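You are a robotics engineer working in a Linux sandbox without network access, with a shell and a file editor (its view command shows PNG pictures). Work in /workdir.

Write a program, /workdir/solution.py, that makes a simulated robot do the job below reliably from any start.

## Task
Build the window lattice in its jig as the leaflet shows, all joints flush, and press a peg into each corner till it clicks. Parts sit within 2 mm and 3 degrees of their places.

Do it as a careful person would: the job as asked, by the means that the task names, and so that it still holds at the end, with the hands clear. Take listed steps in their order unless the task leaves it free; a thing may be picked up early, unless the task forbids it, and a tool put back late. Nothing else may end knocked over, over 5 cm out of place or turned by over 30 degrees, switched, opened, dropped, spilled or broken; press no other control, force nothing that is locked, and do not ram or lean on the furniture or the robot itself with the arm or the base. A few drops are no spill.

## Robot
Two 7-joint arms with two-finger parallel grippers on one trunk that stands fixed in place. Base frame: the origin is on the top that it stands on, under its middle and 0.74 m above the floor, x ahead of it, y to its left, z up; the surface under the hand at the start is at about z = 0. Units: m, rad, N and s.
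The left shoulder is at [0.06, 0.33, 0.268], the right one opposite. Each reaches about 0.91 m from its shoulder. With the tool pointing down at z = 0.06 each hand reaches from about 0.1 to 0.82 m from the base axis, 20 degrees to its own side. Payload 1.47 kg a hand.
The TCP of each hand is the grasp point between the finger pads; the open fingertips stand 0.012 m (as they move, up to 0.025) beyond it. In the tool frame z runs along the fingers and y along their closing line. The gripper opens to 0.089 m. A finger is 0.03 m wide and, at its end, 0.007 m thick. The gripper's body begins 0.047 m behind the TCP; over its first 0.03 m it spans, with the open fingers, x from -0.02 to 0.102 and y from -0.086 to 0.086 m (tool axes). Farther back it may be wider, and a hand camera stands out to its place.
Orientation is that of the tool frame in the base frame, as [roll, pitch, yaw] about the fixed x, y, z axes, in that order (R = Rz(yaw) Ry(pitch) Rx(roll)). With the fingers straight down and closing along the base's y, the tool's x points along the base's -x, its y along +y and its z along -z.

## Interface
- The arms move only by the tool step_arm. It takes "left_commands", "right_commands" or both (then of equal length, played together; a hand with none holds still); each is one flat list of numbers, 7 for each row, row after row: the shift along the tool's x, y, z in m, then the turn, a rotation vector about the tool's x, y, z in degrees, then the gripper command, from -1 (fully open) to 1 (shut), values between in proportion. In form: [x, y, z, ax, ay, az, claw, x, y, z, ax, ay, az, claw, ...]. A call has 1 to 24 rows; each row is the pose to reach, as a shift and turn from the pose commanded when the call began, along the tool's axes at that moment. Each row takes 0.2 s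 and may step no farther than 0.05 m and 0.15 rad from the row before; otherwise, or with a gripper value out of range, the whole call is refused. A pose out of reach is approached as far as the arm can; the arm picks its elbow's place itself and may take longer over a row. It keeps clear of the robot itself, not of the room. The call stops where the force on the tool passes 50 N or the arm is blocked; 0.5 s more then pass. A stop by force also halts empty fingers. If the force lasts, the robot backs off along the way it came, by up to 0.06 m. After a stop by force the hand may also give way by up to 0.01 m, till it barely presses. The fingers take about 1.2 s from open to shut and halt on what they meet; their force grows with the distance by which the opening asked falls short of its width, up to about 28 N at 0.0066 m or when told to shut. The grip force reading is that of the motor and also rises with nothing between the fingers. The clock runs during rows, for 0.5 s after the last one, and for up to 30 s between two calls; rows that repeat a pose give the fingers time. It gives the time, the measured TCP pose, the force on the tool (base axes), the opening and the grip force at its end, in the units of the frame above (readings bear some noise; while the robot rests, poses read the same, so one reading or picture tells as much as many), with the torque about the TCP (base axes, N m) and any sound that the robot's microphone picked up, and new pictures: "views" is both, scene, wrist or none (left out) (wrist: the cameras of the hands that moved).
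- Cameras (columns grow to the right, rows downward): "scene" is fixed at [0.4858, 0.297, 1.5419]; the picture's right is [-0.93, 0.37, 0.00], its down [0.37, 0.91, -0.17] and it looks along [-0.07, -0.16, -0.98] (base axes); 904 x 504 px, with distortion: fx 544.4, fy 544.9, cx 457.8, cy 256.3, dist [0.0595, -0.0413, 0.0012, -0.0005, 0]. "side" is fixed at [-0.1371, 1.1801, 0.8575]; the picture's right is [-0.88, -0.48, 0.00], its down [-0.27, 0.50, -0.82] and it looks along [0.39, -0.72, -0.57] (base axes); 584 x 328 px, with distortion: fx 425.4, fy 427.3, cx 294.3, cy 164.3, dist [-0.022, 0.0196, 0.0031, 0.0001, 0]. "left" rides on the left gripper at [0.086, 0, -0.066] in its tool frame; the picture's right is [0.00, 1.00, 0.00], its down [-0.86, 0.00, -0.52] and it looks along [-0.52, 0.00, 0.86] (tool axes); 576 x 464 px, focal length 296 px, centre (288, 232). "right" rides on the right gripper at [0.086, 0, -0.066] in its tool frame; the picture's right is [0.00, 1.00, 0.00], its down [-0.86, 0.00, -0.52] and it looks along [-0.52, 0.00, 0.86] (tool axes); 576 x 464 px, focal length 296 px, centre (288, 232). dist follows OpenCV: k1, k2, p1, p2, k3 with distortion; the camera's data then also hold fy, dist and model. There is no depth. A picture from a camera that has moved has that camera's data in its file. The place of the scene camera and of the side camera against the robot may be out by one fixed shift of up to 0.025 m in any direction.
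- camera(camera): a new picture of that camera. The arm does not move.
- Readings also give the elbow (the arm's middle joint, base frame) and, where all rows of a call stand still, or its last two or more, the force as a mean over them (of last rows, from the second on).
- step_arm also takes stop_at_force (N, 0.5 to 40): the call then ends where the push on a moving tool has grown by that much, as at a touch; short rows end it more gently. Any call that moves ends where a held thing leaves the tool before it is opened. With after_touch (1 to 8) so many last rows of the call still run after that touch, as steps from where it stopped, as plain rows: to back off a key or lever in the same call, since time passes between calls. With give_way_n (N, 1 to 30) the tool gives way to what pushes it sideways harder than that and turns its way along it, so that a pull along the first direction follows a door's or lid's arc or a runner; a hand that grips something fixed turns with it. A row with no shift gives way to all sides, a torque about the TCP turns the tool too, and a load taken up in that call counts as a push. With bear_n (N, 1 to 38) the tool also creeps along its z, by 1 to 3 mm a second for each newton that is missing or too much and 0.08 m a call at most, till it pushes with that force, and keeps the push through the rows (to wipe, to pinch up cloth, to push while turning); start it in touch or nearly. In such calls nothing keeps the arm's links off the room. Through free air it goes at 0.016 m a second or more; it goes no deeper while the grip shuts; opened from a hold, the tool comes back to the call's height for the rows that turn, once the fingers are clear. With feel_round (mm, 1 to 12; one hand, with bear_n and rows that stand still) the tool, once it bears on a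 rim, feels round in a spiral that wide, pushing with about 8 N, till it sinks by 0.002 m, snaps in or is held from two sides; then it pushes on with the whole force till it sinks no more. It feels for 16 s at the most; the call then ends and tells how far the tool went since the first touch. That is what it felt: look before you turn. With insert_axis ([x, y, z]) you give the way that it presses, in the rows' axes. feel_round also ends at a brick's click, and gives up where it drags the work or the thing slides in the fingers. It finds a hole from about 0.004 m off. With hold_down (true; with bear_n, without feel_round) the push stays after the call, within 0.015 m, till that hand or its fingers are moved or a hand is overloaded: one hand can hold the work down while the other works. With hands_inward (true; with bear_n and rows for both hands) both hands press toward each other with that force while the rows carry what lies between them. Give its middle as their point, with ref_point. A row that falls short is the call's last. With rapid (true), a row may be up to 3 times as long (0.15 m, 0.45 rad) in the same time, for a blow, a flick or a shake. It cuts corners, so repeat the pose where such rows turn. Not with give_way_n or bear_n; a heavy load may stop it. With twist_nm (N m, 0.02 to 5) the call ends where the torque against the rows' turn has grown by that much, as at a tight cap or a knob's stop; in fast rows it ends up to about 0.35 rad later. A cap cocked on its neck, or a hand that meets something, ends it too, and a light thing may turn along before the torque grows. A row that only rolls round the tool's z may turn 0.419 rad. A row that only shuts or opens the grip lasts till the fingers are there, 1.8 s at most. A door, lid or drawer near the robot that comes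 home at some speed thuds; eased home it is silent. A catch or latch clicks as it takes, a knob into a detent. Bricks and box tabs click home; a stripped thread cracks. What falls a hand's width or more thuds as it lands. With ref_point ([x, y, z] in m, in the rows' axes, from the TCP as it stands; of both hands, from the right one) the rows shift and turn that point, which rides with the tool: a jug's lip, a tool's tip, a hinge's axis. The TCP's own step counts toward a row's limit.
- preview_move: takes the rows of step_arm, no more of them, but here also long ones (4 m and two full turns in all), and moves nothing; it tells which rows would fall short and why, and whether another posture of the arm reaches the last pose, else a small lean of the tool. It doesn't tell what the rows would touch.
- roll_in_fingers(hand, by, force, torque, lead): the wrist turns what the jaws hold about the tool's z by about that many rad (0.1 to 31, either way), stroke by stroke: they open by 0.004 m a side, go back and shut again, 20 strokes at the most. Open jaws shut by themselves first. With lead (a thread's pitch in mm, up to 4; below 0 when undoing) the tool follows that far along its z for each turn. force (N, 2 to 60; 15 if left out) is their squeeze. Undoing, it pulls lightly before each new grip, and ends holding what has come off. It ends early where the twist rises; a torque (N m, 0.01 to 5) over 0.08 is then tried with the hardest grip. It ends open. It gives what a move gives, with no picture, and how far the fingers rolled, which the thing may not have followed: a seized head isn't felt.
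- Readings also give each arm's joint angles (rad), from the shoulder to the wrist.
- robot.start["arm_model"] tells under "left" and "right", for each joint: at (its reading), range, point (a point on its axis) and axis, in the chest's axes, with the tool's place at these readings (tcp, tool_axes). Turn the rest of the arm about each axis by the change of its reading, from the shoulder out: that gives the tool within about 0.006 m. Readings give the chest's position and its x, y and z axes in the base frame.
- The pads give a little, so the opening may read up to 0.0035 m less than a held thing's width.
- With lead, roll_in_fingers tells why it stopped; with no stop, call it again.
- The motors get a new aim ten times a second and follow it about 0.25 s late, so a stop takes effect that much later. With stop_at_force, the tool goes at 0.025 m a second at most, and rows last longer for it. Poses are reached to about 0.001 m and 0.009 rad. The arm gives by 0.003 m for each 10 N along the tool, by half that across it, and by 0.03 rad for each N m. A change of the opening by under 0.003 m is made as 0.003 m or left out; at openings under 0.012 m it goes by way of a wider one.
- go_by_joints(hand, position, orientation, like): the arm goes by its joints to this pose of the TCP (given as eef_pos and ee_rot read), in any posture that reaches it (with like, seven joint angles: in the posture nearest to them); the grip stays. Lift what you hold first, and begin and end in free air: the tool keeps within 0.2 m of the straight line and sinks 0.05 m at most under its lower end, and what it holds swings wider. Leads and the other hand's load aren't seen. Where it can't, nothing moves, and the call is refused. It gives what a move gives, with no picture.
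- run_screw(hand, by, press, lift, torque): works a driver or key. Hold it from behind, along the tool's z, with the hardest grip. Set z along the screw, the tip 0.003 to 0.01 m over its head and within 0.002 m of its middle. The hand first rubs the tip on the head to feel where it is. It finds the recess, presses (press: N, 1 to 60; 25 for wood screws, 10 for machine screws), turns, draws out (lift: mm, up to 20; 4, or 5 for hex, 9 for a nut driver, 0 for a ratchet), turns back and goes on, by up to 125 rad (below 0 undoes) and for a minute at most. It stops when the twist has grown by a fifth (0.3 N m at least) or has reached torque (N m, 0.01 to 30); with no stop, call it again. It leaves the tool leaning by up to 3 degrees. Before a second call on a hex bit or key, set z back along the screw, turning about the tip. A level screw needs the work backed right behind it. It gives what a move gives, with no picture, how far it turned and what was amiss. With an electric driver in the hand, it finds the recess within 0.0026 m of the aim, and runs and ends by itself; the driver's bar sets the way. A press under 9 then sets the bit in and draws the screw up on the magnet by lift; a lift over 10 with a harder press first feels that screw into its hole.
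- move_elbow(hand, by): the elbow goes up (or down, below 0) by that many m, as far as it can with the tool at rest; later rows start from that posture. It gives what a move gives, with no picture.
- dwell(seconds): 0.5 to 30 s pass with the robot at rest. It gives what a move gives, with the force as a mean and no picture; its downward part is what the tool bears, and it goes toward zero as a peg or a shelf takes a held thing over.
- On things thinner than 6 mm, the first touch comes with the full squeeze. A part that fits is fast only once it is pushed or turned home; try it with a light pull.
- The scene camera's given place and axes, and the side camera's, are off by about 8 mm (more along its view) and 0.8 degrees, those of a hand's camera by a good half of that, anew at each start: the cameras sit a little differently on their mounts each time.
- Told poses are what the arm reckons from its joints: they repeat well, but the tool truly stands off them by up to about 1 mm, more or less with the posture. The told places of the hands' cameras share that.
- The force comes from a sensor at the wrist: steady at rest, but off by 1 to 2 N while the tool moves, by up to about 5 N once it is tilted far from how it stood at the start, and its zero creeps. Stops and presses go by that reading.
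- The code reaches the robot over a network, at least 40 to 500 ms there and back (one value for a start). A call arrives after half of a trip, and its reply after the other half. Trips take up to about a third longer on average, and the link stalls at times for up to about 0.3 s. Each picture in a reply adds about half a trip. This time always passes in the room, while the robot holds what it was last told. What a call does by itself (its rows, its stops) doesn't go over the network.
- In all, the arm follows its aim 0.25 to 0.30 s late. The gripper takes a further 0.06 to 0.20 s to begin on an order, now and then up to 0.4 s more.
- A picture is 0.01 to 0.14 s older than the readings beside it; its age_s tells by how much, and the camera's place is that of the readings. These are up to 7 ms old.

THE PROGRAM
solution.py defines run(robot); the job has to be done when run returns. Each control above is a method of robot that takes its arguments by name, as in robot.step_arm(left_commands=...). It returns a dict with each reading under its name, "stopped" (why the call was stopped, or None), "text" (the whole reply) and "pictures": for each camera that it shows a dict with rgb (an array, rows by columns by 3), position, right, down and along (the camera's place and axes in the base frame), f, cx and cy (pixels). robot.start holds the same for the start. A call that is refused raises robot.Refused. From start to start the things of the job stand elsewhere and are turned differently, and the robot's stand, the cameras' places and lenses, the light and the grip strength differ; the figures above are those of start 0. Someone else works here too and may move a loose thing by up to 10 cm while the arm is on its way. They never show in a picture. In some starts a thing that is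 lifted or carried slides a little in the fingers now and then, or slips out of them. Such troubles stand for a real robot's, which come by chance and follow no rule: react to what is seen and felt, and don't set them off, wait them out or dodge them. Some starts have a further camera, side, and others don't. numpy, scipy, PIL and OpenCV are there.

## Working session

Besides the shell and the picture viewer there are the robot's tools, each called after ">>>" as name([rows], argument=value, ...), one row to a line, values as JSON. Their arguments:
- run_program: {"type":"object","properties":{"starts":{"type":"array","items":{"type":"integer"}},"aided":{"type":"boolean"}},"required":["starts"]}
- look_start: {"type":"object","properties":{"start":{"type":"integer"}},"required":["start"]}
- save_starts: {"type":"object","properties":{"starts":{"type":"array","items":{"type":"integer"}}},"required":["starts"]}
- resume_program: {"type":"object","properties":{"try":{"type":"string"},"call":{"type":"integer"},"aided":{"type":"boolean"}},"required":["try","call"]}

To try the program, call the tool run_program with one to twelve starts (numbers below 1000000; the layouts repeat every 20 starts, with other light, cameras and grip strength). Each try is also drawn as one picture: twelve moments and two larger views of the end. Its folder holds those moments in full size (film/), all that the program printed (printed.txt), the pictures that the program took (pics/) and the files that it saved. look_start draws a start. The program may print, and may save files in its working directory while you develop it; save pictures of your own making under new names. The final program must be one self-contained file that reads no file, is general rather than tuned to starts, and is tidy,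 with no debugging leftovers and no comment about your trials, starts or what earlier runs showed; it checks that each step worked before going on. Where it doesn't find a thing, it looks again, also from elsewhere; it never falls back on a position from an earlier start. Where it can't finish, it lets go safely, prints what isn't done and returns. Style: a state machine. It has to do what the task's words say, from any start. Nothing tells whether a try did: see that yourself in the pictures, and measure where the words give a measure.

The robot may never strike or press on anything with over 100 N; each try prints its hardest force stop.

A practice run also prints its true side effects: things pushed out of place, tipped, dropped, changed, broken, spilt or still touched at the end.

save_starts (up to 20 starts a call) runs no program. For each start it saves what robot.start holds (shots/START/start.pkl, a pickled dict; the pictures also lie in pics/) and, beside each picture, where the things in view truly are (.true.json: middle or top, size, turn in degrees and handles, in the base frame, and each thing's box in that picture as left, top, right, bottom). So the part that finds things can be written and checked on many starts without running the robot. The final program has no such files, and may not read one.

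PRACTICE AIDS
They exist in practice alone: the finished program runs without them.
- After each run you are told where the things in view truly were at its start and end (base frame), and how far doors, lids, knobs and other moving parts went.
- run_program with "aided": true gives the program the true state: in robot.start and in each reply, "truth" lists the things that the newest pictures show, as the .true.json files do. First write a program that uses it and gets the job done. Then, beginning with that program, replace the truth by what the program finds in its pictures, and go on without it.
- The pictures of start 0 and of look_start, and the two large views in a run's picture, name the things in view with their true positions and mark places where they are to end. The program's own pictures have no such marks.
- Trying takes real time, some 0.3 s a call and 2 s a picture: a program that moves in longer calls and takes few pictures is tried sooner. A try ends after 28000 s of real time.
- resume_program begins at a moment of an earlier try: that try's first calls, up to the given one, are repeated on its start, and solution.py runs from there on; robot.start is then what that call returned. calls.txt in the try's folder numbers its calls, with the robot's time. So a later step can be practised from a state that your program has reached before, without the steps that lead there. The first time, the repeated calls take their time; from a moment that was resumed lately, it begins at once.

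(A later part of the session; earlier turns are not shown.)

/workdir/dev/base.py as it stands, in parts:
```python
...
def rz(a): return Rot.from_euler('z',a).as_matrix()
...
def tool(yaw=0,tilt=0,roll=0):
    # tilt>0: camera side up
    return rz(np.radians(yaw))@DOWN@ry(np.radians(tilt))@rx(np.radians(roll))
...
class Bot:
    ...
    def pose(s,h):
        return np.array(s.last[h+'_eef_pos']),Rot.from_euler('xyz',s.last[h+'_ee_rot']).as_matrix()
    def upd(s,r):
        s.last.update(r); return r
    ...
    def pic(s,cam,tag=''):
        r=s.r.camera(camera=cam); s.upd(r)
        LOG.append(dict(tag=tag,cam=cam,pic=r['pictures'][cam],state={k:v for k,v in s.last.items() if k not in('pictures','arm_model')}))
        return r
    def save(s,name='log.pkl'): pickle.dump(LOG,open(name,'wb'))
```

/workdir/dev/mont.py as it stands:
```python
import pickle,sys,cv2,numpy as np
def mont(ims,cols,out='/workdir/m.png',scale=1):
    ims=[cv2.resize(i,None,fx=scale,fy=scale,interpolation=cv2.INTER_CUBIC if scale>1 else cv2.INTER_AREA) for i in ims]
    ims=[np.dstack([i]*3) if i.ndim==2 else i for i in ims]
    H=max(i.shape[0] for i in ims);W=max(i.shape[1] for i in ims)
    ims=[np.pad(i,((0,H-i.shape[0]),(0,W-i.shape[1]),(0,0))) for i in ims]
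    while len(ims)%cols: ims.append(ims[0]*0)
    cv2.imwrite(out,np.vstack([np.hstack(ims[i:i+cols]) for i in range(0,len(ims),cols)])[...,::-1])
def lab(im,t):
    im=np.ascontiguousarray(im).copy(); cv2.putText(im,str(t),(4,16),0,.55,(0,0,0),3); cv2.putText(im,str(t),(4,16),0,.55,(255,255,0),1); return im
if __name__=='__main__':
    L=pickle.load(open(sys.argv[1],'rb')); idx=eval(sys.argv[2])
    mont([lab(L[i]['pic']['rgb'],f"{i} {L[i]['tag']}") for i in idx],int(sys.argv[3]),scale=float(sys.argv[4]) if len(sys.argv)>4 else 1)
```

View /workdir/m.png

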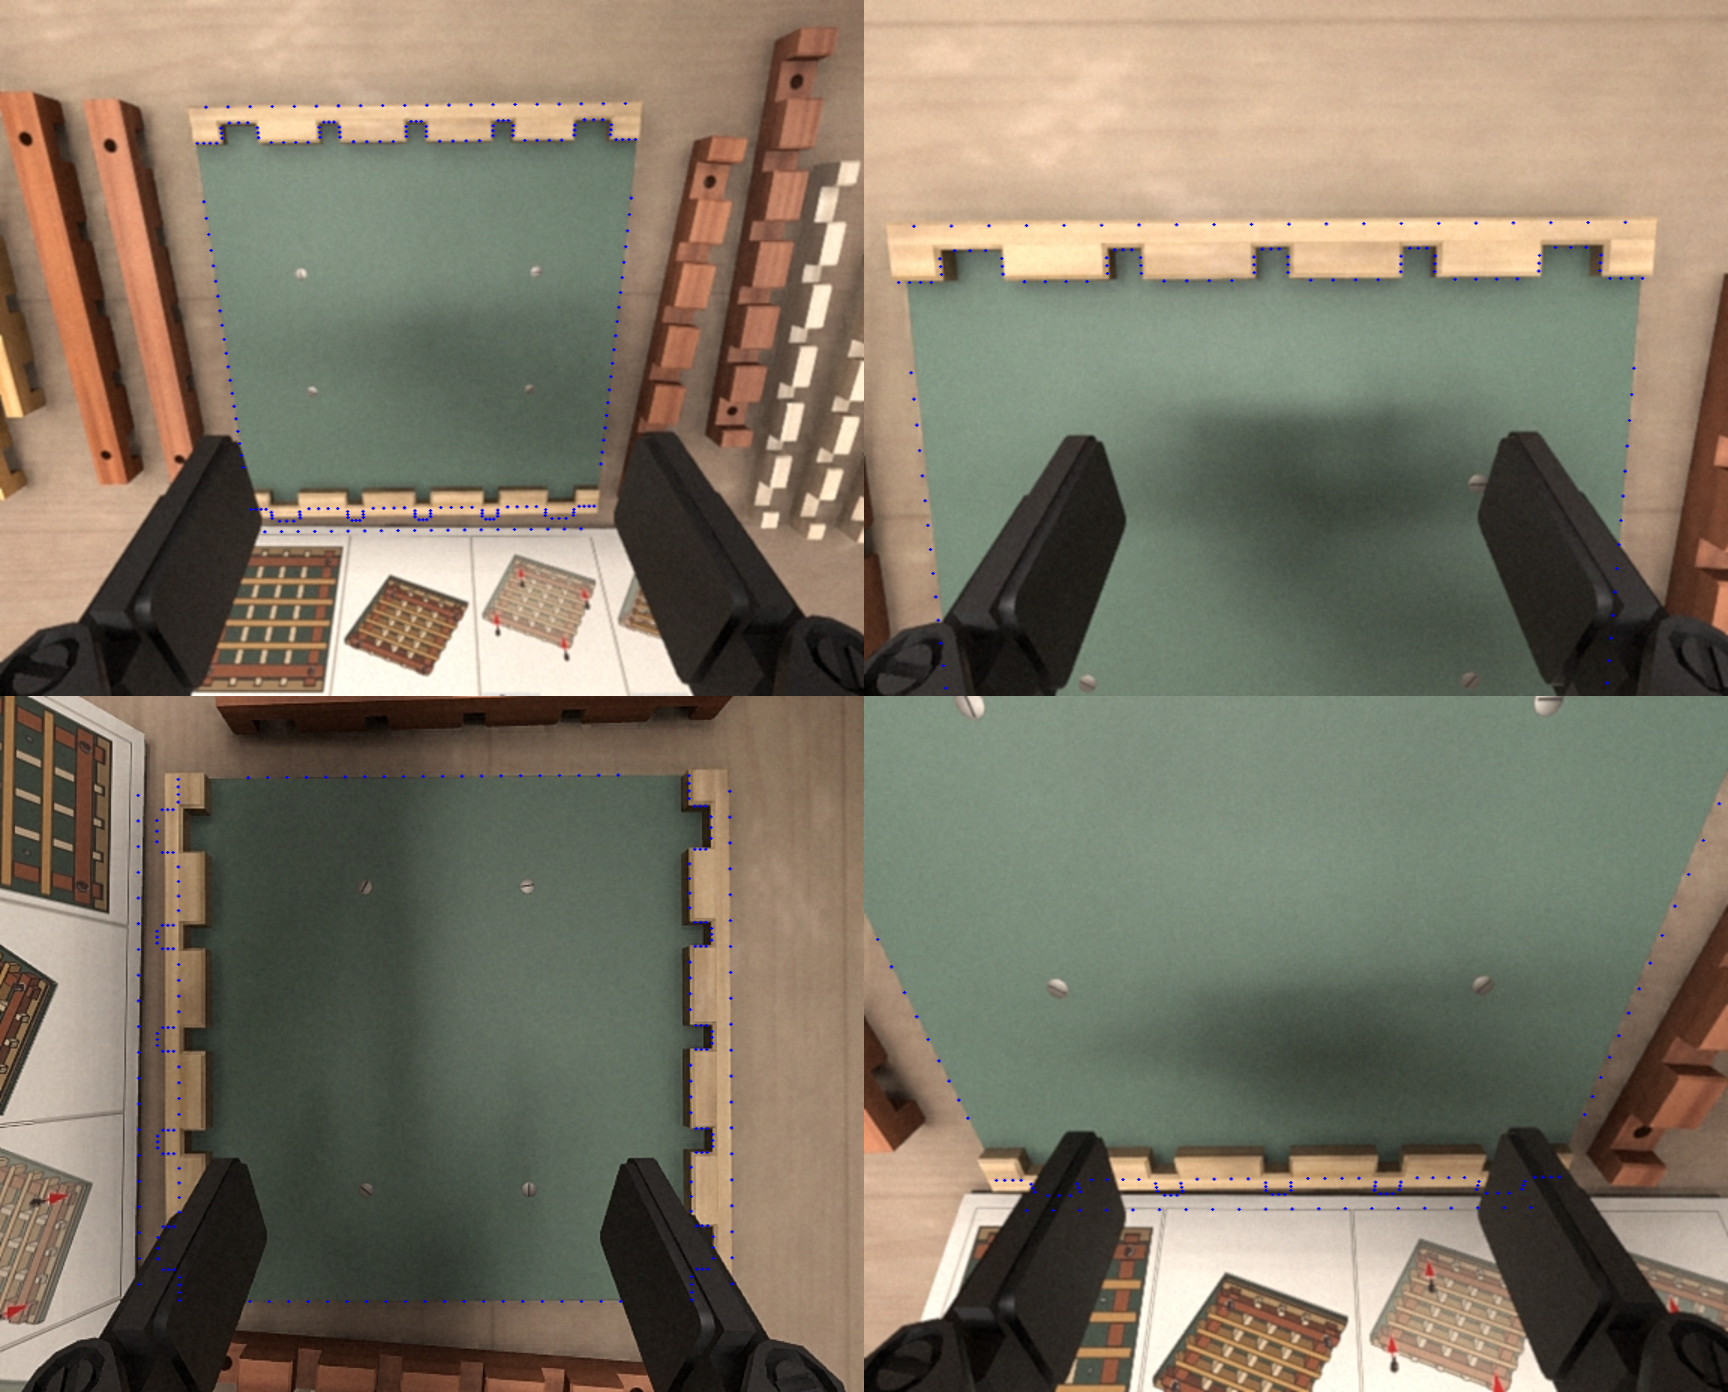

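```bash
cd /workdir; rm -f m.png dev/runs; python3 dev/geo2.py
```

```text
{'x': 373.05, 'y': -29.6, 'a': 0.02, 'zp': 12.73, 'zc': 19.26, 'xb': 138.35, 'xf': 127.06, 'xo': 146.96, 'yo': 141.38, 'ys': 110.0, 'ws': 11.17, 'yb': 54.03, 'wb': 6.16, 'zt': 21.15}
[-1.517  2.27   4.143 -4.862  1.97   7.496  1.39  -6.05  -1.106  4.467 -5.524  1.951 -0.13  -0.431] [(200, 0.21), (210, 0.13), (151, 0.19), (140, 0.22), (135, 0.2), (92, 0.15), (91, 0.2), (66, 0.22), (200, 0.22), (207, 0.19), (161, 0.32), (143, 0.3), (50, 0.39)]
{'x': 373.04, 'y': -29.6, 'a': 0.02, 'zp': 12.77, 'zc': 19.29, 'xb': 138.34, 'xf': 127.05, 'xo': 146.95, 'yo': 141.37, 'ys': 110.0, 'ws': 11.16, 'yb': 54.02, 'wb': 6.16, 'zt': 21.17}
[-1.492  2.294  3.994 -4.811  1.871  7.485  1.396 -6.099 -1.264  4.308 -5.526  1.928 -0.    -0.   ] [(200, 0.2), (210, 0.14), (151, 0.2), (140, 0.24), (135, 0.21), (92, 0.16), (91, 0.21), (66, 0.21), (200, 0.22), (207, 0.19), (161, 0.34), (143, 0.3), (49, 0.35)]
{'x': 382.92, 'y': 155.12, 'a': -4.61, 'L': 136.97, 'W': 11.04, 'z': 22.26, 'zc': 19.24, 'c1': 21.8, 'c2': 65.91, 'c3': 112.1, 'w1': 6.8, 'w3': 11.84}
[-1.492  2.294  3.994 -4.811  1.871  7.485  1.396 -6.099 -1.264  4.308 -5.526  1.928 -0.    -0.   ] [(67, 0.12), (97, 0.18), (57, 0.25), (68, 0.13), (0, nan)]
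{'x': 324.8, 'y': 208.75, 'a': 0.12, 'L': 136.44, 'W': 10.97, 'z': 22.3, 'zc': 19.65, 'c1': 21.95, 'c2': 65.95, 'c3': 112.17, 'w1': 6.57, 'w3': 11.63}
[-1.492  2.294  3.994 -4.811  1.871  7.485  1.396 -6.099 -1.264  4.308 -5.526  1.928 -0.    -0.   ] [(83, 0.27), (83, 0.19), (98, 0.19), (91, 0.18), (0, nan)]
{'x': 398.28, 'y': 246.95, 'a': 0.83, 'L': 137.06, 'W': 6.16, 'z': 22.27, 'zc': 19.92, 'c1': 22.01, 'c2': 66.0, 'c3': 112.22, 'w1': 6.48, 'w3': 11.39}
[-1.492  2.294  3.994 -4.811  1.871  7.485  1.396 -6.099 -1.264  4.308 -5.526  1.928 -0.    -0.   ] [(56, 0.29), (98, 0.23), (94, 0.18), (98, 0.19), (43, 0.16)]
{'x': 409.96, 'y': 292.38, 'a': -1.55, 'L': 137.31, 'W': 6.11, 'z': 22.17, 'zc': 20.3, 'c1': 22.04, 'c2': 66.11, 'c3': 112.06, 'w1': 6.34, 'w3': 11.49}
[-1.492  2.294  3.994 -4.811  1.871  7.485  1.396 -6.099 -1.264  4.308 -5.526  1.928 -0.    -0.   ] [(4, 0.35), (60, 0.26), (97, 0.17), (85, 0.14), (44, 0.09)]
{'x': 357.67, 'y': -216.75, 'a': 1.32, 'L': 135.8, 'W': 11.66, 'z': 22.26}
[-1.492  2.294  3.994 -4.811  1.871  7.485  1.396 -6.099 -1.264  4.308 -5.526  1.928 -0.    -0.   ] [(28, 0.36), (36, 0.13), (40, 0.13), (52, 0.6), (50, 0.52)]
{'x': 353.14, 'y': -270.55, 'a': 0.36, 'L': 136.57, 'W': 10.91, 'z': 21.05}
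[-1.492  2.294  3.994 -4.811  1.871  7.485  1.396 -6.099 -1.264  4.308 -5.526  1.928 -0.    -0.   ] [(37, 0.28), (68, 0.19), (68, 0.18), (32, 1.58), (52, 0.13)]
{'x': 365.65, 'y': -368.74, 'a': 2.44, 'L': 134.39, 'W': 5.86, 'z': 24.37}
[-1.492  2.294  3.994 -4.811  1.871  7.485  1.396 -6.099 -1.264  4.308 -5.526  1.928 -0.    -0.   ] [(44, 1.58), (68, 0.16), (55, 0.2), (55, 0.12), (0, nan)]
numpy/_core/fromnumeric.py:3860: RuntimeWarning: Mean of empty slice.
  return _methods._mean(a, axis=axis, dtype=dtype,
numpy/_core/_methods.py:144: RuntimeWarning: invalid value encountered in scalar divide
  ret = ret.dtype.type(ret / rcount)
```

View /workdir/m.png

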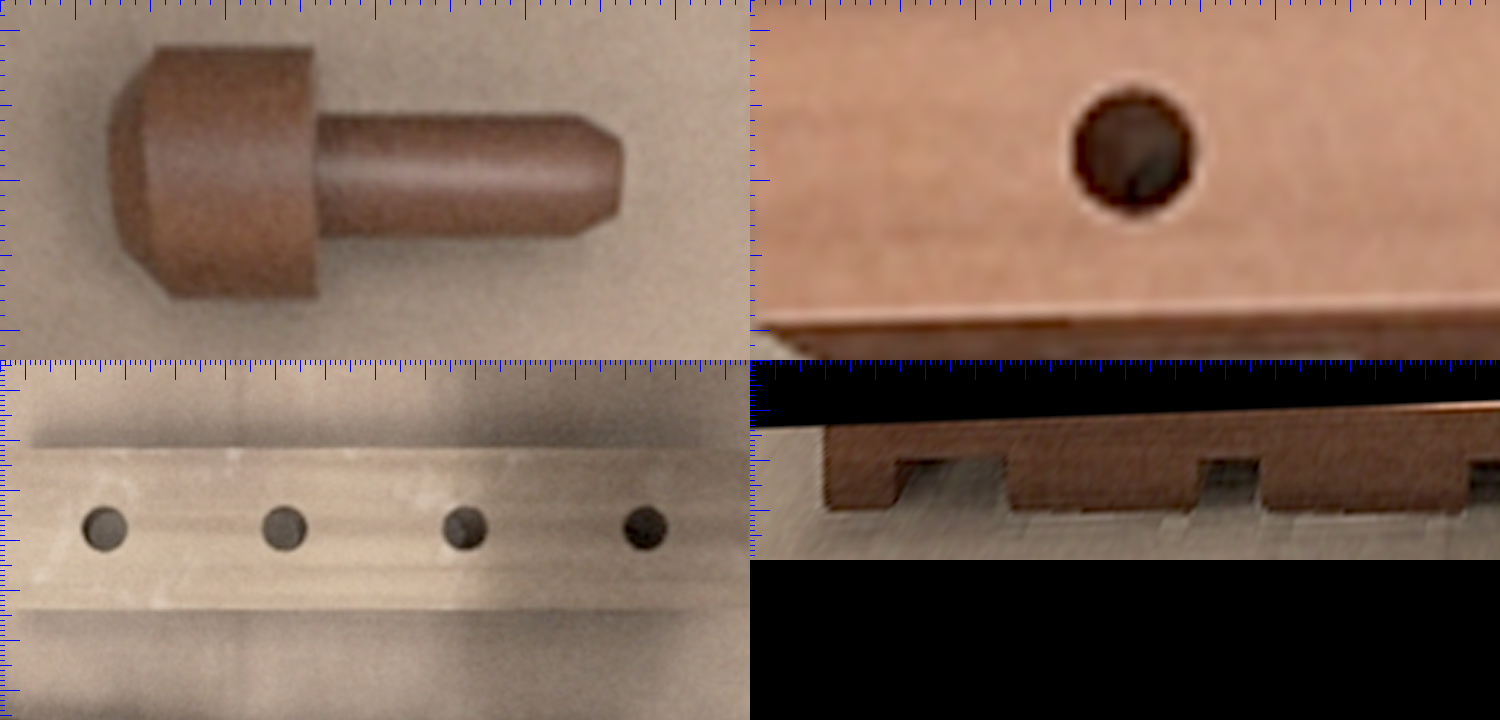

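```bash
cd /workdir
cat > dev/base2.py <<'E'
class Bot2(Bot):
    def __init__(s,robot):
        Bot.__init__(s,robot); s.cmd={h:s.pose(h) for h in('left','right')}
    def move(s,h,p=None,R=None,w=None,step=0.04,hold=0,tag='',**kw):
        p0,R0=s.cmd[h]
        p=p0 if p is None else np.array(p,float); R=R0 if R is None else R
        if w is not None: s.w[h]=w
        g=float(np.clip(1-2*s.w[h]/0.089,-1,1))
        d=R0.T@(p-p0); rv=Rot.from_matrix(R0.T@R).as_rotvec()
        n=max(1,int(np.ceil(max(np.linalg.norm(d)/step,np.linalg.norm(rv)/0.14))))
        if n+hold>24:
            s.move(h,(p+p0)/2,R0@Rot.from_rotvec(rv/2).as_matrix(),step=step,**kw); return s.move(h,p,R,step=step,hold=hold,**kw)
        rows=[]
        for i in list(range(1,n+1))+[n]*hold: rows+=[*(d*i/n),*np.degrees(rv*i/n),g]
        r=s.upd(s.r.step_arm(**{h+'_commands':[float(x) for x in rows]},**kw))
        p1,R1=s.pose(h); s.cmd[h]=(p,R) if not r['stopped'] else (p1,R1)
        extra=[l for l in r['text'].split('\n') if not l.startswith(('t:','left_','right_','chest')) and 'joints allow' not in l]
        print(tag,h[0],r['t'],p1,'e',np.round((p1-p)*1e3,1),np.round(Rot.from_matrix(R1@R.T).as_rotvec()*1e3),'F',r[h+'_force'],r[h+'_ft_torque'],'w',r[h+'_gripper_width'],r[h+'_finger_force'],r['stopped'] or '',extra or '')
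        return r
E
cat > dev/e2.py <<'E'
np.set_printoptions(suppress=True)
def run(robot):
    b=Bot2(robot); h='left'
    try:
        b.move('right',[0.35,-0.38,0.28],tool())
        P=np.array([0.373,0.05,0.08])
        b.move(h,P,tool(),tag='arr'); b.move(h,tag='zero'); b.move(h,hold=3,tag='zero')
        for d in (.3,.6,.9,1.5,1.2,.9,.6,0): b.move(h,P+[d*1e-3,d*1e-3,0],tag=f'xy{d}')
        for d in (2,4,6,4,2,0,-2): b.move(h,P,rz(d*1e-3)@tool(),tag=f'yaw{d}')
        for w in (0.04,0.022,0.012,0):
            b.move(h,[0.373,0.05,0.045],tool(),w=w,hold=4,tag='w')
            b.move(h,[0.373,0.05,0.02],tool(),stop_at_force=3,step=0.002,tag='touch'); b.move(h,tag='zero')
        b.move(h,P,tool(),w=0.04)
        S=np.array([0.3829,0.1551,0.08]); R=tool(-4.6)
        b.move(h,S,R); S[2]=0.029; b.move(h,S,R,step=0.01,tag='down'); b.pic(h,'pre')
        b.move(h,w=0,tag='close'); b.pic(h,'closed')
        S[2]=0.06; b.move(h,S,step=0.01,tag='lift');b.pic(h,'lift')
        T=np.array([0.373,-0.0296-0.11,0.06]); b.move(h,T,tool(),tag='carry');T[2]=0.052;b.move(h,T,tool(),tag='hover');b.pic(h,'hover')
        for z in (50,49,48,47,46,44,42,41,40):
            T[2]=z*1e-3; r=b.move(h,T,tag='ins')
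            if r[h+'_force'][2]>15: break
        b.move(h,w=0.036,tag='open'); T[2]=0.2; b.move(h,T,tool(0,15)); b.pic(h,'after')
        for R in (tool(-90,-20),tool(90,0),tool(170,0)):
            r=robot.preview_move(left_commands=[0,0,0,*np.degrees(Rot.from_matrix(b.cmd[h][1].T@R).as_rotvec()),0]); print({k:v for k,v in r.items() if k!='truth'})
        b.move(h,[0.35,0.3,0.2],tool(90)); b.move(h,[0.3,0.33,0.15],tool(180)); print(b.last['left_joint angles'])
        R=b.cmd[h][1]
        rows=[]
        for q in ([0.162,0.333,0.15],[0.162,0.333,0.03]): rows+=[*(R.T@(np.array(q)-b.cmd[h][0])),0,0,0,0]
        r=robot.preview_move(left_commands=rows); print(r['text'])
    finally: b.save()
E
cat dev/base.py dev/base2.py dev/e2.py > solution.py
```

```text
(no output)
```

>>> run_program(starts=[3])

```text
start 3: the program ran to its end; ended at 67 s after 60 calls; force stops 0; side effects: none; picture: runs/003_start3/film.png
truly, at the start (base frame, m): lattice stile middle [0.383, 0.155, 0.011], turned -5.0 degrees; lower lattice bar middle [0.398, 0.246, 0.011], turned 1.0 degrees; lower lattice bar middle [0.41, 0.292, 0.011], turned 178.0 degrees; lower lattice bar middle [0.415, 0.343, 0.011], turned -6.0 degrees; lattice stile middle [0.325, 0.208, 0.011], turned 0.0 degrees; lattice rail middle [0.357, -0.218, 0.011], turned 1.0 degrees; cross lattice bar middle [0.294, -0.328, 0.011], turned -1.0 degrees; cross lattice bar middle [0.365, -0.37, 0.011], turned 3.0 degrees; cross lattice bar middle [0.371, -0.409, 0.011], turned 1.0 degrees; cross lattice bar middle [0.393, -0.464, 0.011], turned 7.0 degrees; lattice rail middle [0.353, -0.271, 0.011], turned 0.0 degrees; corner peg middle [0.216, 0.365, 0.008], turned 128.0 degrees; corner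 peg middle [0.111, 0.186, 0.008], turned -66.0 degrees; corner peg middle [0.446, 0.505, 0.008], turned -69.0 degrees; corner peg middle [0.197, 0.416, 0.008], turned -26.0 degrees; leaflet middle [0.641, 0.007, 0.133], turned -91.0 degrees
truly, at the end (base frame, m): lattice stile middle [0.373, -0.14, 0.023], turned 0.0 degrees; lower lattice bar middle [0.398, 0.246, 0.011], turned 1.0 degrees; lower lattice bar middle [0.41, 0.292, 0.011], turned 178.0 degrees; lower lattice bar middle [0.415, 0.343, 0.011], turned -6.0 degrees; lattice stile middle [0.325, 0.208, 0.011], turned 0.0 degrees; lattice rail middle [0.357, -0.218, 0.011], turned 1.0 degrees; cross lattice bar middle [0.294, -0.328, 0.011], turned -1.0 degrees; cross lattice bar middle [0.365, -0.37, 0.011], turned 3.0 degrees; cross lattice bar middle [0.371, -0.409, 0.011], turned 1.0 degrees; cross lattice bar middle [0.393, -0.464, 0.011], turned 7.0 degrees; lattice rail middle [0.353, -0.271, 0.011], turned 0.0 degrees; corner peg middle [0.216, 0.365, 0.008], turned 128.0 degrees; corner peg middle [0.111, 0.186, 0.008], turned -66.0 degrees; corner peg middle [0.446, 0.505, 0.008], turned -69.0 degrees; corner peg middle [0.197, 0.416, 0.008], turned -26.0 degrees; peg stand middle [0.373, 0.402, 0.011], turned -90.0 degrees
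5] [ 0. -2. -0.] F [0.0, -0.2, -0.4] [0.05, 0.01, 0.02] w 0.022 27.8  
carry l 47.6 [ 0.3716 -0.1395  0.0595] e [-1.4  0.1 -0.5] [ 4. -5. -7.] F [0.2, 0.2, -0.4] [0.0, 0.03, 0.02] w 0.022 28.2  
hover l 48.6 [ 0.3715 -0.1391  0.0519] e [-1.5  0.5 -0.1] [ 2. -3. -7.] F [0.1, -0.2, -0.2] [0.04, 0.02, 0.02] w 0.022 27.6  
ins l 49.7 [ 0.3716 -0.1394  0.0496] e [-1.4  0.2 -0.4] [ 2. -1. -6.] F [0.1, -0.8, 0.4] [0.06, 0.1, 0.07] w 0.022 27.8  
ins l 50.5 [ 0.3716 -0.1396  0.049 ] e [-1.4  0.   0. ] [ 2.  2. -6.] F [0.6, -0.7, 1.0] [0.02, 0.21, 0.09] w 0.022 27.5  
ins l 51.4 [ 0.3717 -0.1397  0.0485] e [-1.3 -0.1  0.5] [ 2.  3. -6.] F [1.0, -0.4, 2.0] [0.0, 0.3, 0.06] w 0.022 27.3  
ins l 52.3 [ 0.3719 -0.1397  0.0477] e [-1.1 -0.1  0.7] [ 2.  7. -6.] F [1.1, -0.4, 3.1] [0.06, 0.38, 0.04] w 0.022 28.1  
ins l 53.4 [ 0.3722 -0.14    0.0469] e [-0.8 -0.4  0.9] [ 2.  7. -6.] F [0.8, 0.0, 3.0] [0.05, 0.36, 0.05] w 0.022 27.6  
ins l 54.3 [ 0.3723 -0.14    0.0448] e [-0.7 -0.4  0.8] [ 2.  7. -6.] F [1.0, 0.0, 3.0] [0.06, 0.39, 0.06] w 0.022 27.8  
ins l 55.2 [ 0.3722 -0.1404  0.0422] e [-0.8 -0.8  0.2] [  2. -12.  -5.] F [0.2, -1.3, 1.4] [0.06, -0.18, 0.1] w 0.022 27.6  
ins l 56.1 [ 0.3722 -0.1403  0.0422] e [-0.8 -0.7  1.2] [ -1. -12.  -5.] F [-0.3, -2.6, 2.1] [0.02, -0.3, 0.13] w 0.022 28.5  
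ins l 57.0 [ 0.3722 -0.1403  0.0418] e [-0.8 -0.7  1.8] [ -0. -14.  -4.] F [-0.8, -2.1, 3.5] [0.03, -0.32, 0.12] w 0.022 28.2  
open l 58.7 [ 0.3722 -0.1404  0.0418] e [-0.8 -0.8  1.8] [ -1. -17.  -2.] F [-0.1, -0.2, 0.3] [0.04, -0.01, 0.01] w 0.0363 0.1  
 l 60.2 [ 0.3708 -0.14    0.1989] e [-2.2 -0.4 -1.1] [ 3. -9. -5.] F [-0.1, -0.1, -0.6] [0.03, 0.02, 0.01] w 0.0363 0.2  
{'stopped': None, 'text': 'every row is in reach', 'every row is in reach': '', 'pictures': {}}
{'stopped': None, 'text': 'every row is in reach', 'every row is in reach': '', 'pictures': {}}
{'stopped': None, 'text': 'every row is in reach', 'every row is in reach': '', 'pictures': {}}
 l 63.8 [0.3492 0.3004 0.1995] e [-0.8  0.4 -0.5] [-4. -6. -3.] F [0.0, -0.1, 0.5] [0.04, 0.0, 0.02] w 0.0363 0.1  
 l 66.8 [0.2996 0.3303 0.1493] e [-0.4  0.3 -0.7] [ 4. -0. -3.] F [-0.1, 0.1, 0.1] [0.01, 0.01, 0.01] w 0.0363 0.1  
[-0.072, -0.775, 0.077, 2.909, 0.061, 1.005, -0.052]
left hand would fall short: row 1, 2 (row 1: the arm would meet the robot's body; short by 0.025 m and 0.0 rad; no clear posture reaches the last pose from here; it does with the tool turned by [-0.367, 0.367, 0.0] rad about the base axes)
```

```bash
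cd /workdir; head -42 runs/003_start3/printed.txt | cut -c1-330
```

```text
 r 1.8 [ 0.35   -0.3798  0.2793] e [ 0.   0.2 -0.7] [-1. -2.  2.] F [0.1, 0.2, 0.1] [-0.02, 0.02, -0.01] w 0.0887 0.1  
arr l 3.9 [0.3725 0.0498 0.0797] e [-0.5 -0.2 -0.3] [2. 2. 0.] F [0.0, -0.3, 0.2] [0.05, 0.01, 0.01] w 0.0887 0.0  
zero l 4.8 [0.3729 0.0499 0.0801] e [-0.1 -0.1  0.1] [1. 0. 0.] F [0.2, -0.1, 0.2] [0.03, 0.04, 0.01] w 0.0887 0.1  
zero l 6.2 [0.3729 0.0499 0.0801] e [-0.1 -0.1  0.1] [1. 0. 0.] F [0.2, -0.2, 0.3] [0.05, 0.03, 0.01] w 0.0887 0.1  
xy0.3 l 7.1 [0.3729 0.0499 0.0801] e [-0.4 -0.4  0.1] [1. 0. 0.] F [0.3, -0.2, 0.2] [0.05, 0.05, 0.01] w 0.0887 0.1  
xy0.6 l 8.0 [0.374  0.0509 0.0801] e [0.4 0.3 0.1] [1. 0. 0.] F [0.1, -0.1, 0.2] [0.04, 0.01, 0.01] w 0.0887 0.0  
xy0.9 l 8.9 [0.3739 0.0508 0.0801] e [ 0.  -0.1  0.1] [1. 0. 0.] F [0.2, 0.0, 0.2] [0.03, 0.01, 0.01] w 0.0887 0.1  
xy1.5 l 9.8 [0.3739 0.0508 0.0801] e [-0.6 -0.7  0.1] [1. 0. 0.] F [0.2, -0.1, 0.3] [0.03, 0.02, 0.01] w 0.0887 0.2  
xy1.2 l 10.7 [0.3739 0.0508 0.0801] e [-0.3 -0.4  0.1] [1. 0. 0.] F [0.1, -0.1, 0.2] [0.03, 0.01, 0.01] w 0.0887 0.1  
xy0.9 l 11.6 [0.3739 0.0508 0.0801] e [ 0.  -0.1  0.1] [1. 0. 0.] F [0.1, -0.1, 0.3] [0.03, 0.0, 0.01] w 0.0887 0.2  
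xy0.6 l 12.4 [0.3739 0.0508 0.0801] e [0.3 0.2 0.1] [1. 0. 0.] F [0.1, 0.0, 0.3] [0.02, 0.01, 0.01] w 0.0887 0.0  
xy0 l 13.3 [0.3729 0.0496 0.0801] e [-0.1 -0.4  0.1] [1. 0. 0.] F [0.2, -0.1, 0.2] [0.03, 0.03, 0.02] w 0.0887 0.1  
yaw2 l 14.2 [0.373  0.0497 0.0801] e [ 0.  -0.3  0.1] [ 1.  0. -2.] F [0.2, 0.0, 0.2] [0.02, 0.03, 0.02] w 0.0887 0.1  
yaw4 l 15.1 [0.373  0.0497 0.0801] e [ 0.  -0.3  0.1] [ 1.  0. -4.] F [0.2, -0.1, 0.1] [0.03, 0.03, 0.02] w 0.0887 0.0  
yaw6 l 16.0 [0.373  0.0497 0.0801] e [ 0.  -0.3  0.1] [1. 0. 3.] F [0.1, -0.2, 0.0] [0.04, 0.02, 0.02] w 0.0887 0.1  
yaw4 l 16.9 [0.373  0.0497 0.08  ] e [ 0.  -0.3  0. ] [1. 0. 5.] F [0.1, -0.1, -0.1] [0.03, 0.02, 0.02] w 0.0887 0.1  
yaw2 l 17.8 [0.373  0.0497 0.08  ] e [ 0.  -0.3  0. ] [-1. -0. -1.] F [0.1, -0.1, 0.1] [0.03, 0.01, 0.01] w 0.0887 0.0  
yaw0 l 18.6 [0.373  0.0497 0.08  ] e [ 0.  -0.3  0. ] [-1. -0.  1.] F [0.1, -0.1, 0.1] [0.04, 0.0, 0.01] w 0.0887 0.0  
yaw-2 l 19.7 [0.373  0.0497 0.08  ] e [ 0.  -0.3  0. ] [-1.  0.  3.] F [0.0, -0.2, -0.1] [0.04, 0.0, 0.01] w 0.0887 0.1  
w l 21.4 [0.3725 0.0497 0.0451] e [-0.5 -0.3  0.1] [-1. -0.  1.] F [0.1, -0.1, 0.1] [0.03, 0.02, 0.0] w 0.0403 0.2  
touch l 23.3 [0.3731 0.0497 0.0362] e [ 0.1 -0.3 16.2] [-1.  1.  1.] F [0.2, -0.1, 0.5] [0.02, 0.02, 0.01] w 0.0403 0.0 stopped in row 7 (left hand): the force on the tool changed by as much as was asked; the commanded pose now lies on the row's line, as far along as the tool got ["stopped in row 7 (left hand): the force on the 
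zero l 24.2 [0.3731 0.0497 0.0362] e [0. 0. 0.] [ 0. -1.  0.] F [0.1, -0.1, 0.2] [0.03, 0.01, 0.01] w 0.0403 0.0  
w l 25.9 [0.3729 0.0497 0.0445] e [-0.1 -0.3 -0.5] [-1.  1.  1.] F [0.2, -0.3, 0.1] [0.06, 0.03, 0.0] w 0.0217 0.1  
touch l 27.7 [0.3726 0.0499 0.0374] e [-0.4 -0.1 17.4] [-1.  1.  1.] F [-0.1, 0.1, 0.4] [0.04, 0.01, 0.02] w 0.0217 0.0 stopped in row 6 (left hand): the force on the tool changed by as much as was asked; the commanded pose now lies on the row's line, as far along as the tool got ["stopped in row 6 (left hand): the force on the 
zero l 28.6 [0.3727 0.0498 0.0374] e [ 0.1 -0.1  0. ] [ 0. -1.  0.] F [0.2, -0.1, 0.0] [0.05, 0.03, 0.02] w 0.0217 0.0  
w l 30.2 [0.3736 0.0501 0.0448] e [ 0.6  0.1 -0.2] [-1. -0.  1.] F [0.1, 0.1, 0.2] [0.0, 0.02, 0.01] w 0.0115 0.1  
touch l 32.2 [0.3734 0.0503 0.0373] e [ 0.4  0.3 17.3] [-1.  1.  1.] F [-0.2, -0.1, 0.8] [0.05, 0.0, 0.01] w 0.0115 0.0 stopped in row 6 (left hand): the force on the tool changed by as much as was asked; the commanded pose now lies on the row's line, as far along as the tool got ["stopped in row 6 (left hand): the force on the 
zero l 33.0 [0.3735 0.0502 0.0373] e [ 0.1 -0.1  0. ] [ 0. -1.  0.] F [-0.2, -0.1, 0.5] [0.04, -0.02, 0.01] w 0.0115 0.0  
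w l 34.7 [0.373  0.0499 0.0453] e [ 0.  -0.1  0.3] [-1. -0.  1.] F [0.3, -0.2, 0.1] [0.03, 0.05, 0.01] w 0.0 22.7  
touch l 36.8 [0.3734 0.05   0.0366] e [ 0.4  0.  16.6] [-1. -0.  1.] F [-0.3, 0.1, 1.6] [0.05, 0.01, 0.01] w 0.0 22.4 stopped in row 7 (left hand): the force on the tool changed by as much as was asked; the commanded pose now lies on the row's line, as far along as the tool got ["stopped in row 7 (left hand): the force on the to
zero l 37.6 [0.3734 0.05   0.0366] e [0. 0. 0.] [0. 0. 0.] F [0.1, -0.1, 0.6] [0.02, 0.0, 0.0] w 0.0 23.0  
 l 38.7 [0.372  0.0502 0.0805] e [-1.   0.2  0.5] [-1. -0.  1.] F [-0.2, -0.2, -0.1] [0.04, -0.03, 0.02] w 0.04 0.2  
 l 40.0 [0.3817 0.1553 0.0804] e [-1.2  0.2  0.4] [-4. -2. -0.] F [0.2, 0.0, 0.2] [0.02, 0.02, 0.01] w 0.04 0.1  
down l 41.9 [0.3829 0.1546 0.0288] e [ 0.  -0.5 -0.2] [ 0. -0. -0.] F [0.1, -0.2, 0.3] [0.04, 0.02, 0.01] w 0.04 0.1  
close l 43.5 [0.3829 0.1547 0.0289] e [ 0.  -0.4 -0.1] [ 0. -2. -0.] F [0.1, 0.1, 1.8] [0.05, 0.08, 0.01] w 0.022 27.3  
lift l 45.2 [0.3827 0.1549 0.0605] e [-0.2 -0.2  0.5] [ 0. -2. -0.] F [0.0, -0.2, -0.4] [0.05, 0.01, 0.02] w 0.022 27.8  
carry l 47.6 [ 0.3716 -0.1395  0.0595] e [-1.4  0.1 -0.5] [ 4. -5. -7.] F [0.2, 0.2, -0.4] [0.0, 0.03, 0.02] w 0.022 28.2  
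hover l 48.6 [ 0.3715 -0.1391  0.0519] e [-1.5  0.5 -0.1] [ 2. -3. -7.] F [0.1, -0.2, -0.2] [0.04, 0.02, 0.02] w 0.022 27.6  
ins l 49.7 [ 0.3716 -0.1394  0.0496] e [-1.4  0.2 -0.4] [ 2. -1. -6.] F [0.1, -0.8, 0.4] [0.06, 0.1, 0.07] w 0.022 27.8  
ins l 50.5 [ 0.3716 -0.1396  0.049 ] e [-1.4  0.   0. ] [ 2.  2. -6.] F [0.6, -0.7, 1.0] [0.02, 0.21, 0.09] w 0.022 27.5  
ins l 51.4 [ 0.3717 -0.1397  0.0485] e [-1.3 -0.1  0.5] [ 2.  3. -6.] F [1.0, -0.4, 2.0] [0.0, 0.3, 0.06] w 0.022 27.3  
ins l 52.3 [ 0.3719 -0.1397  0.0477] e [-1.1 -0.1  0.7] [ 2.  7. -6.] F [1.1, -0.4, 3.1] [0.06, 0.38, 0.04] w 0.022 28.1  
```

>>> save_starts(starts=[20,21,22,23,24,25,26,27,28,29,30,31,32,33,34,35,36,37,38,39])

```text
shots/20: start.pkl, pics/000_scene.true.json, pics/000_right.true.json, pics/000_left.true.json, pics/000_side.true.json
shots/21: start.pkl, pics/000_scene.true.json, pics/000_right.true.json, pics/000_left.true.json, pics/000_side.true.json
shots/22: start.pkl, pics/000_scene.true.json, pics/000_right.true.json, pics/000_left.true.json, pics/000_side.true.json
shots/23: start.pkl, pics/000_scene.true.json, pics/000_right.true.json, pics/000_left.true.json, pics/000_side.true.json
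shots/24: start.pkl, pics/000_scene.true.json, pics/000_right.true.json, pics/000_left.true.json, pics/000_side.true.json
shots/25: start.pkl, pics/000_scene.true.json, pics/000_right.true.json, pics/000_left.true.json, pics/000_side.true.json
shots/26: start.pkl, pics/000_scene.true.json, pics/000_right.true.json, pics/000_left.true.json, pics/000_side.true.json
shots/27: start.pkl, pics/000_scene.true.json, pics/000_right.true.json, pics/000_left.true.json, pics/000_side.true.json
shots/28: start.pkl, pics/000_scene.true.json, pics/000_right.true.json, pics/000_left.true.json, pics/000_side.true.json
shots/29: start.pkl, pics/000_scene.true.json, pics/000_right.true.json, pics/000_left.true.json, pics/000_side.true.json
shots/30: start.pkl, pics/000_scene.true.json, pics/000_right.true.json, pics/000_left.true.json, pics/000_side.true.json
shots/31: start.pkl, pics/000_scene.true.json, pics/000_right.true.json, pics/000_left.true.json, pics/000_side.true.json
shots/32: start.pkl, pics/000_scene.true.json, pics/000_right.true.json, pics/000_left.true.json, pics/000_side.true.json
shots/33: start.pkl, pics/000_scene.true.json, pics/000_right.true.json, pics/000_left.true.json, pics/000_side.true.json
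shots/34: start.pkl, pics/000_scene.true.json, pics/000_right.true.json, pics/000_left.true.json, pics/000_side.true.json
shots/35: start.pkl, pics/000_scene.true.json, pics/000_right.true.json, pics/000_left.true.json, pics/000_side.true.json
shots/36: start.pkl, pics/000_scene.true.json, pics/000_right.true.json, pics/000_left.true.json, pics/000_side.true.json
shots/37: start.pkl, pics/000_scene.true.json, pics/000_right.true.json, pics/000_left.true.json, pics/000_side.true.json
shots/38: start.pkl, pics/000_scene.true.json, pics/000_right.true.json, pics/000_left.true.json, pics/000_side.true.json
shots/39: start.pkl, pics/000_scene.true.json, pics/000_right.true.json, pics/000_left.true.json, pics/000_side.true.json
```

```bash
cd /workdir; python3 - <<'E'
import sys; sys.path.insert(0,'dev')
from mont import *
ims=[]
for s in range(24):
    d=pickle.load(open(f'/workdir/shots/{s}/start.pkl','rb'))
    for c in('right','left'): ims.append(lab(cv2.resize(d['pictures'][c]['rgb'],(240,193),interpolation=cv2.INTER_AREA),f'{s}{c[0]}'))
mont(ims,8)
E
```

```text
(no output)
```

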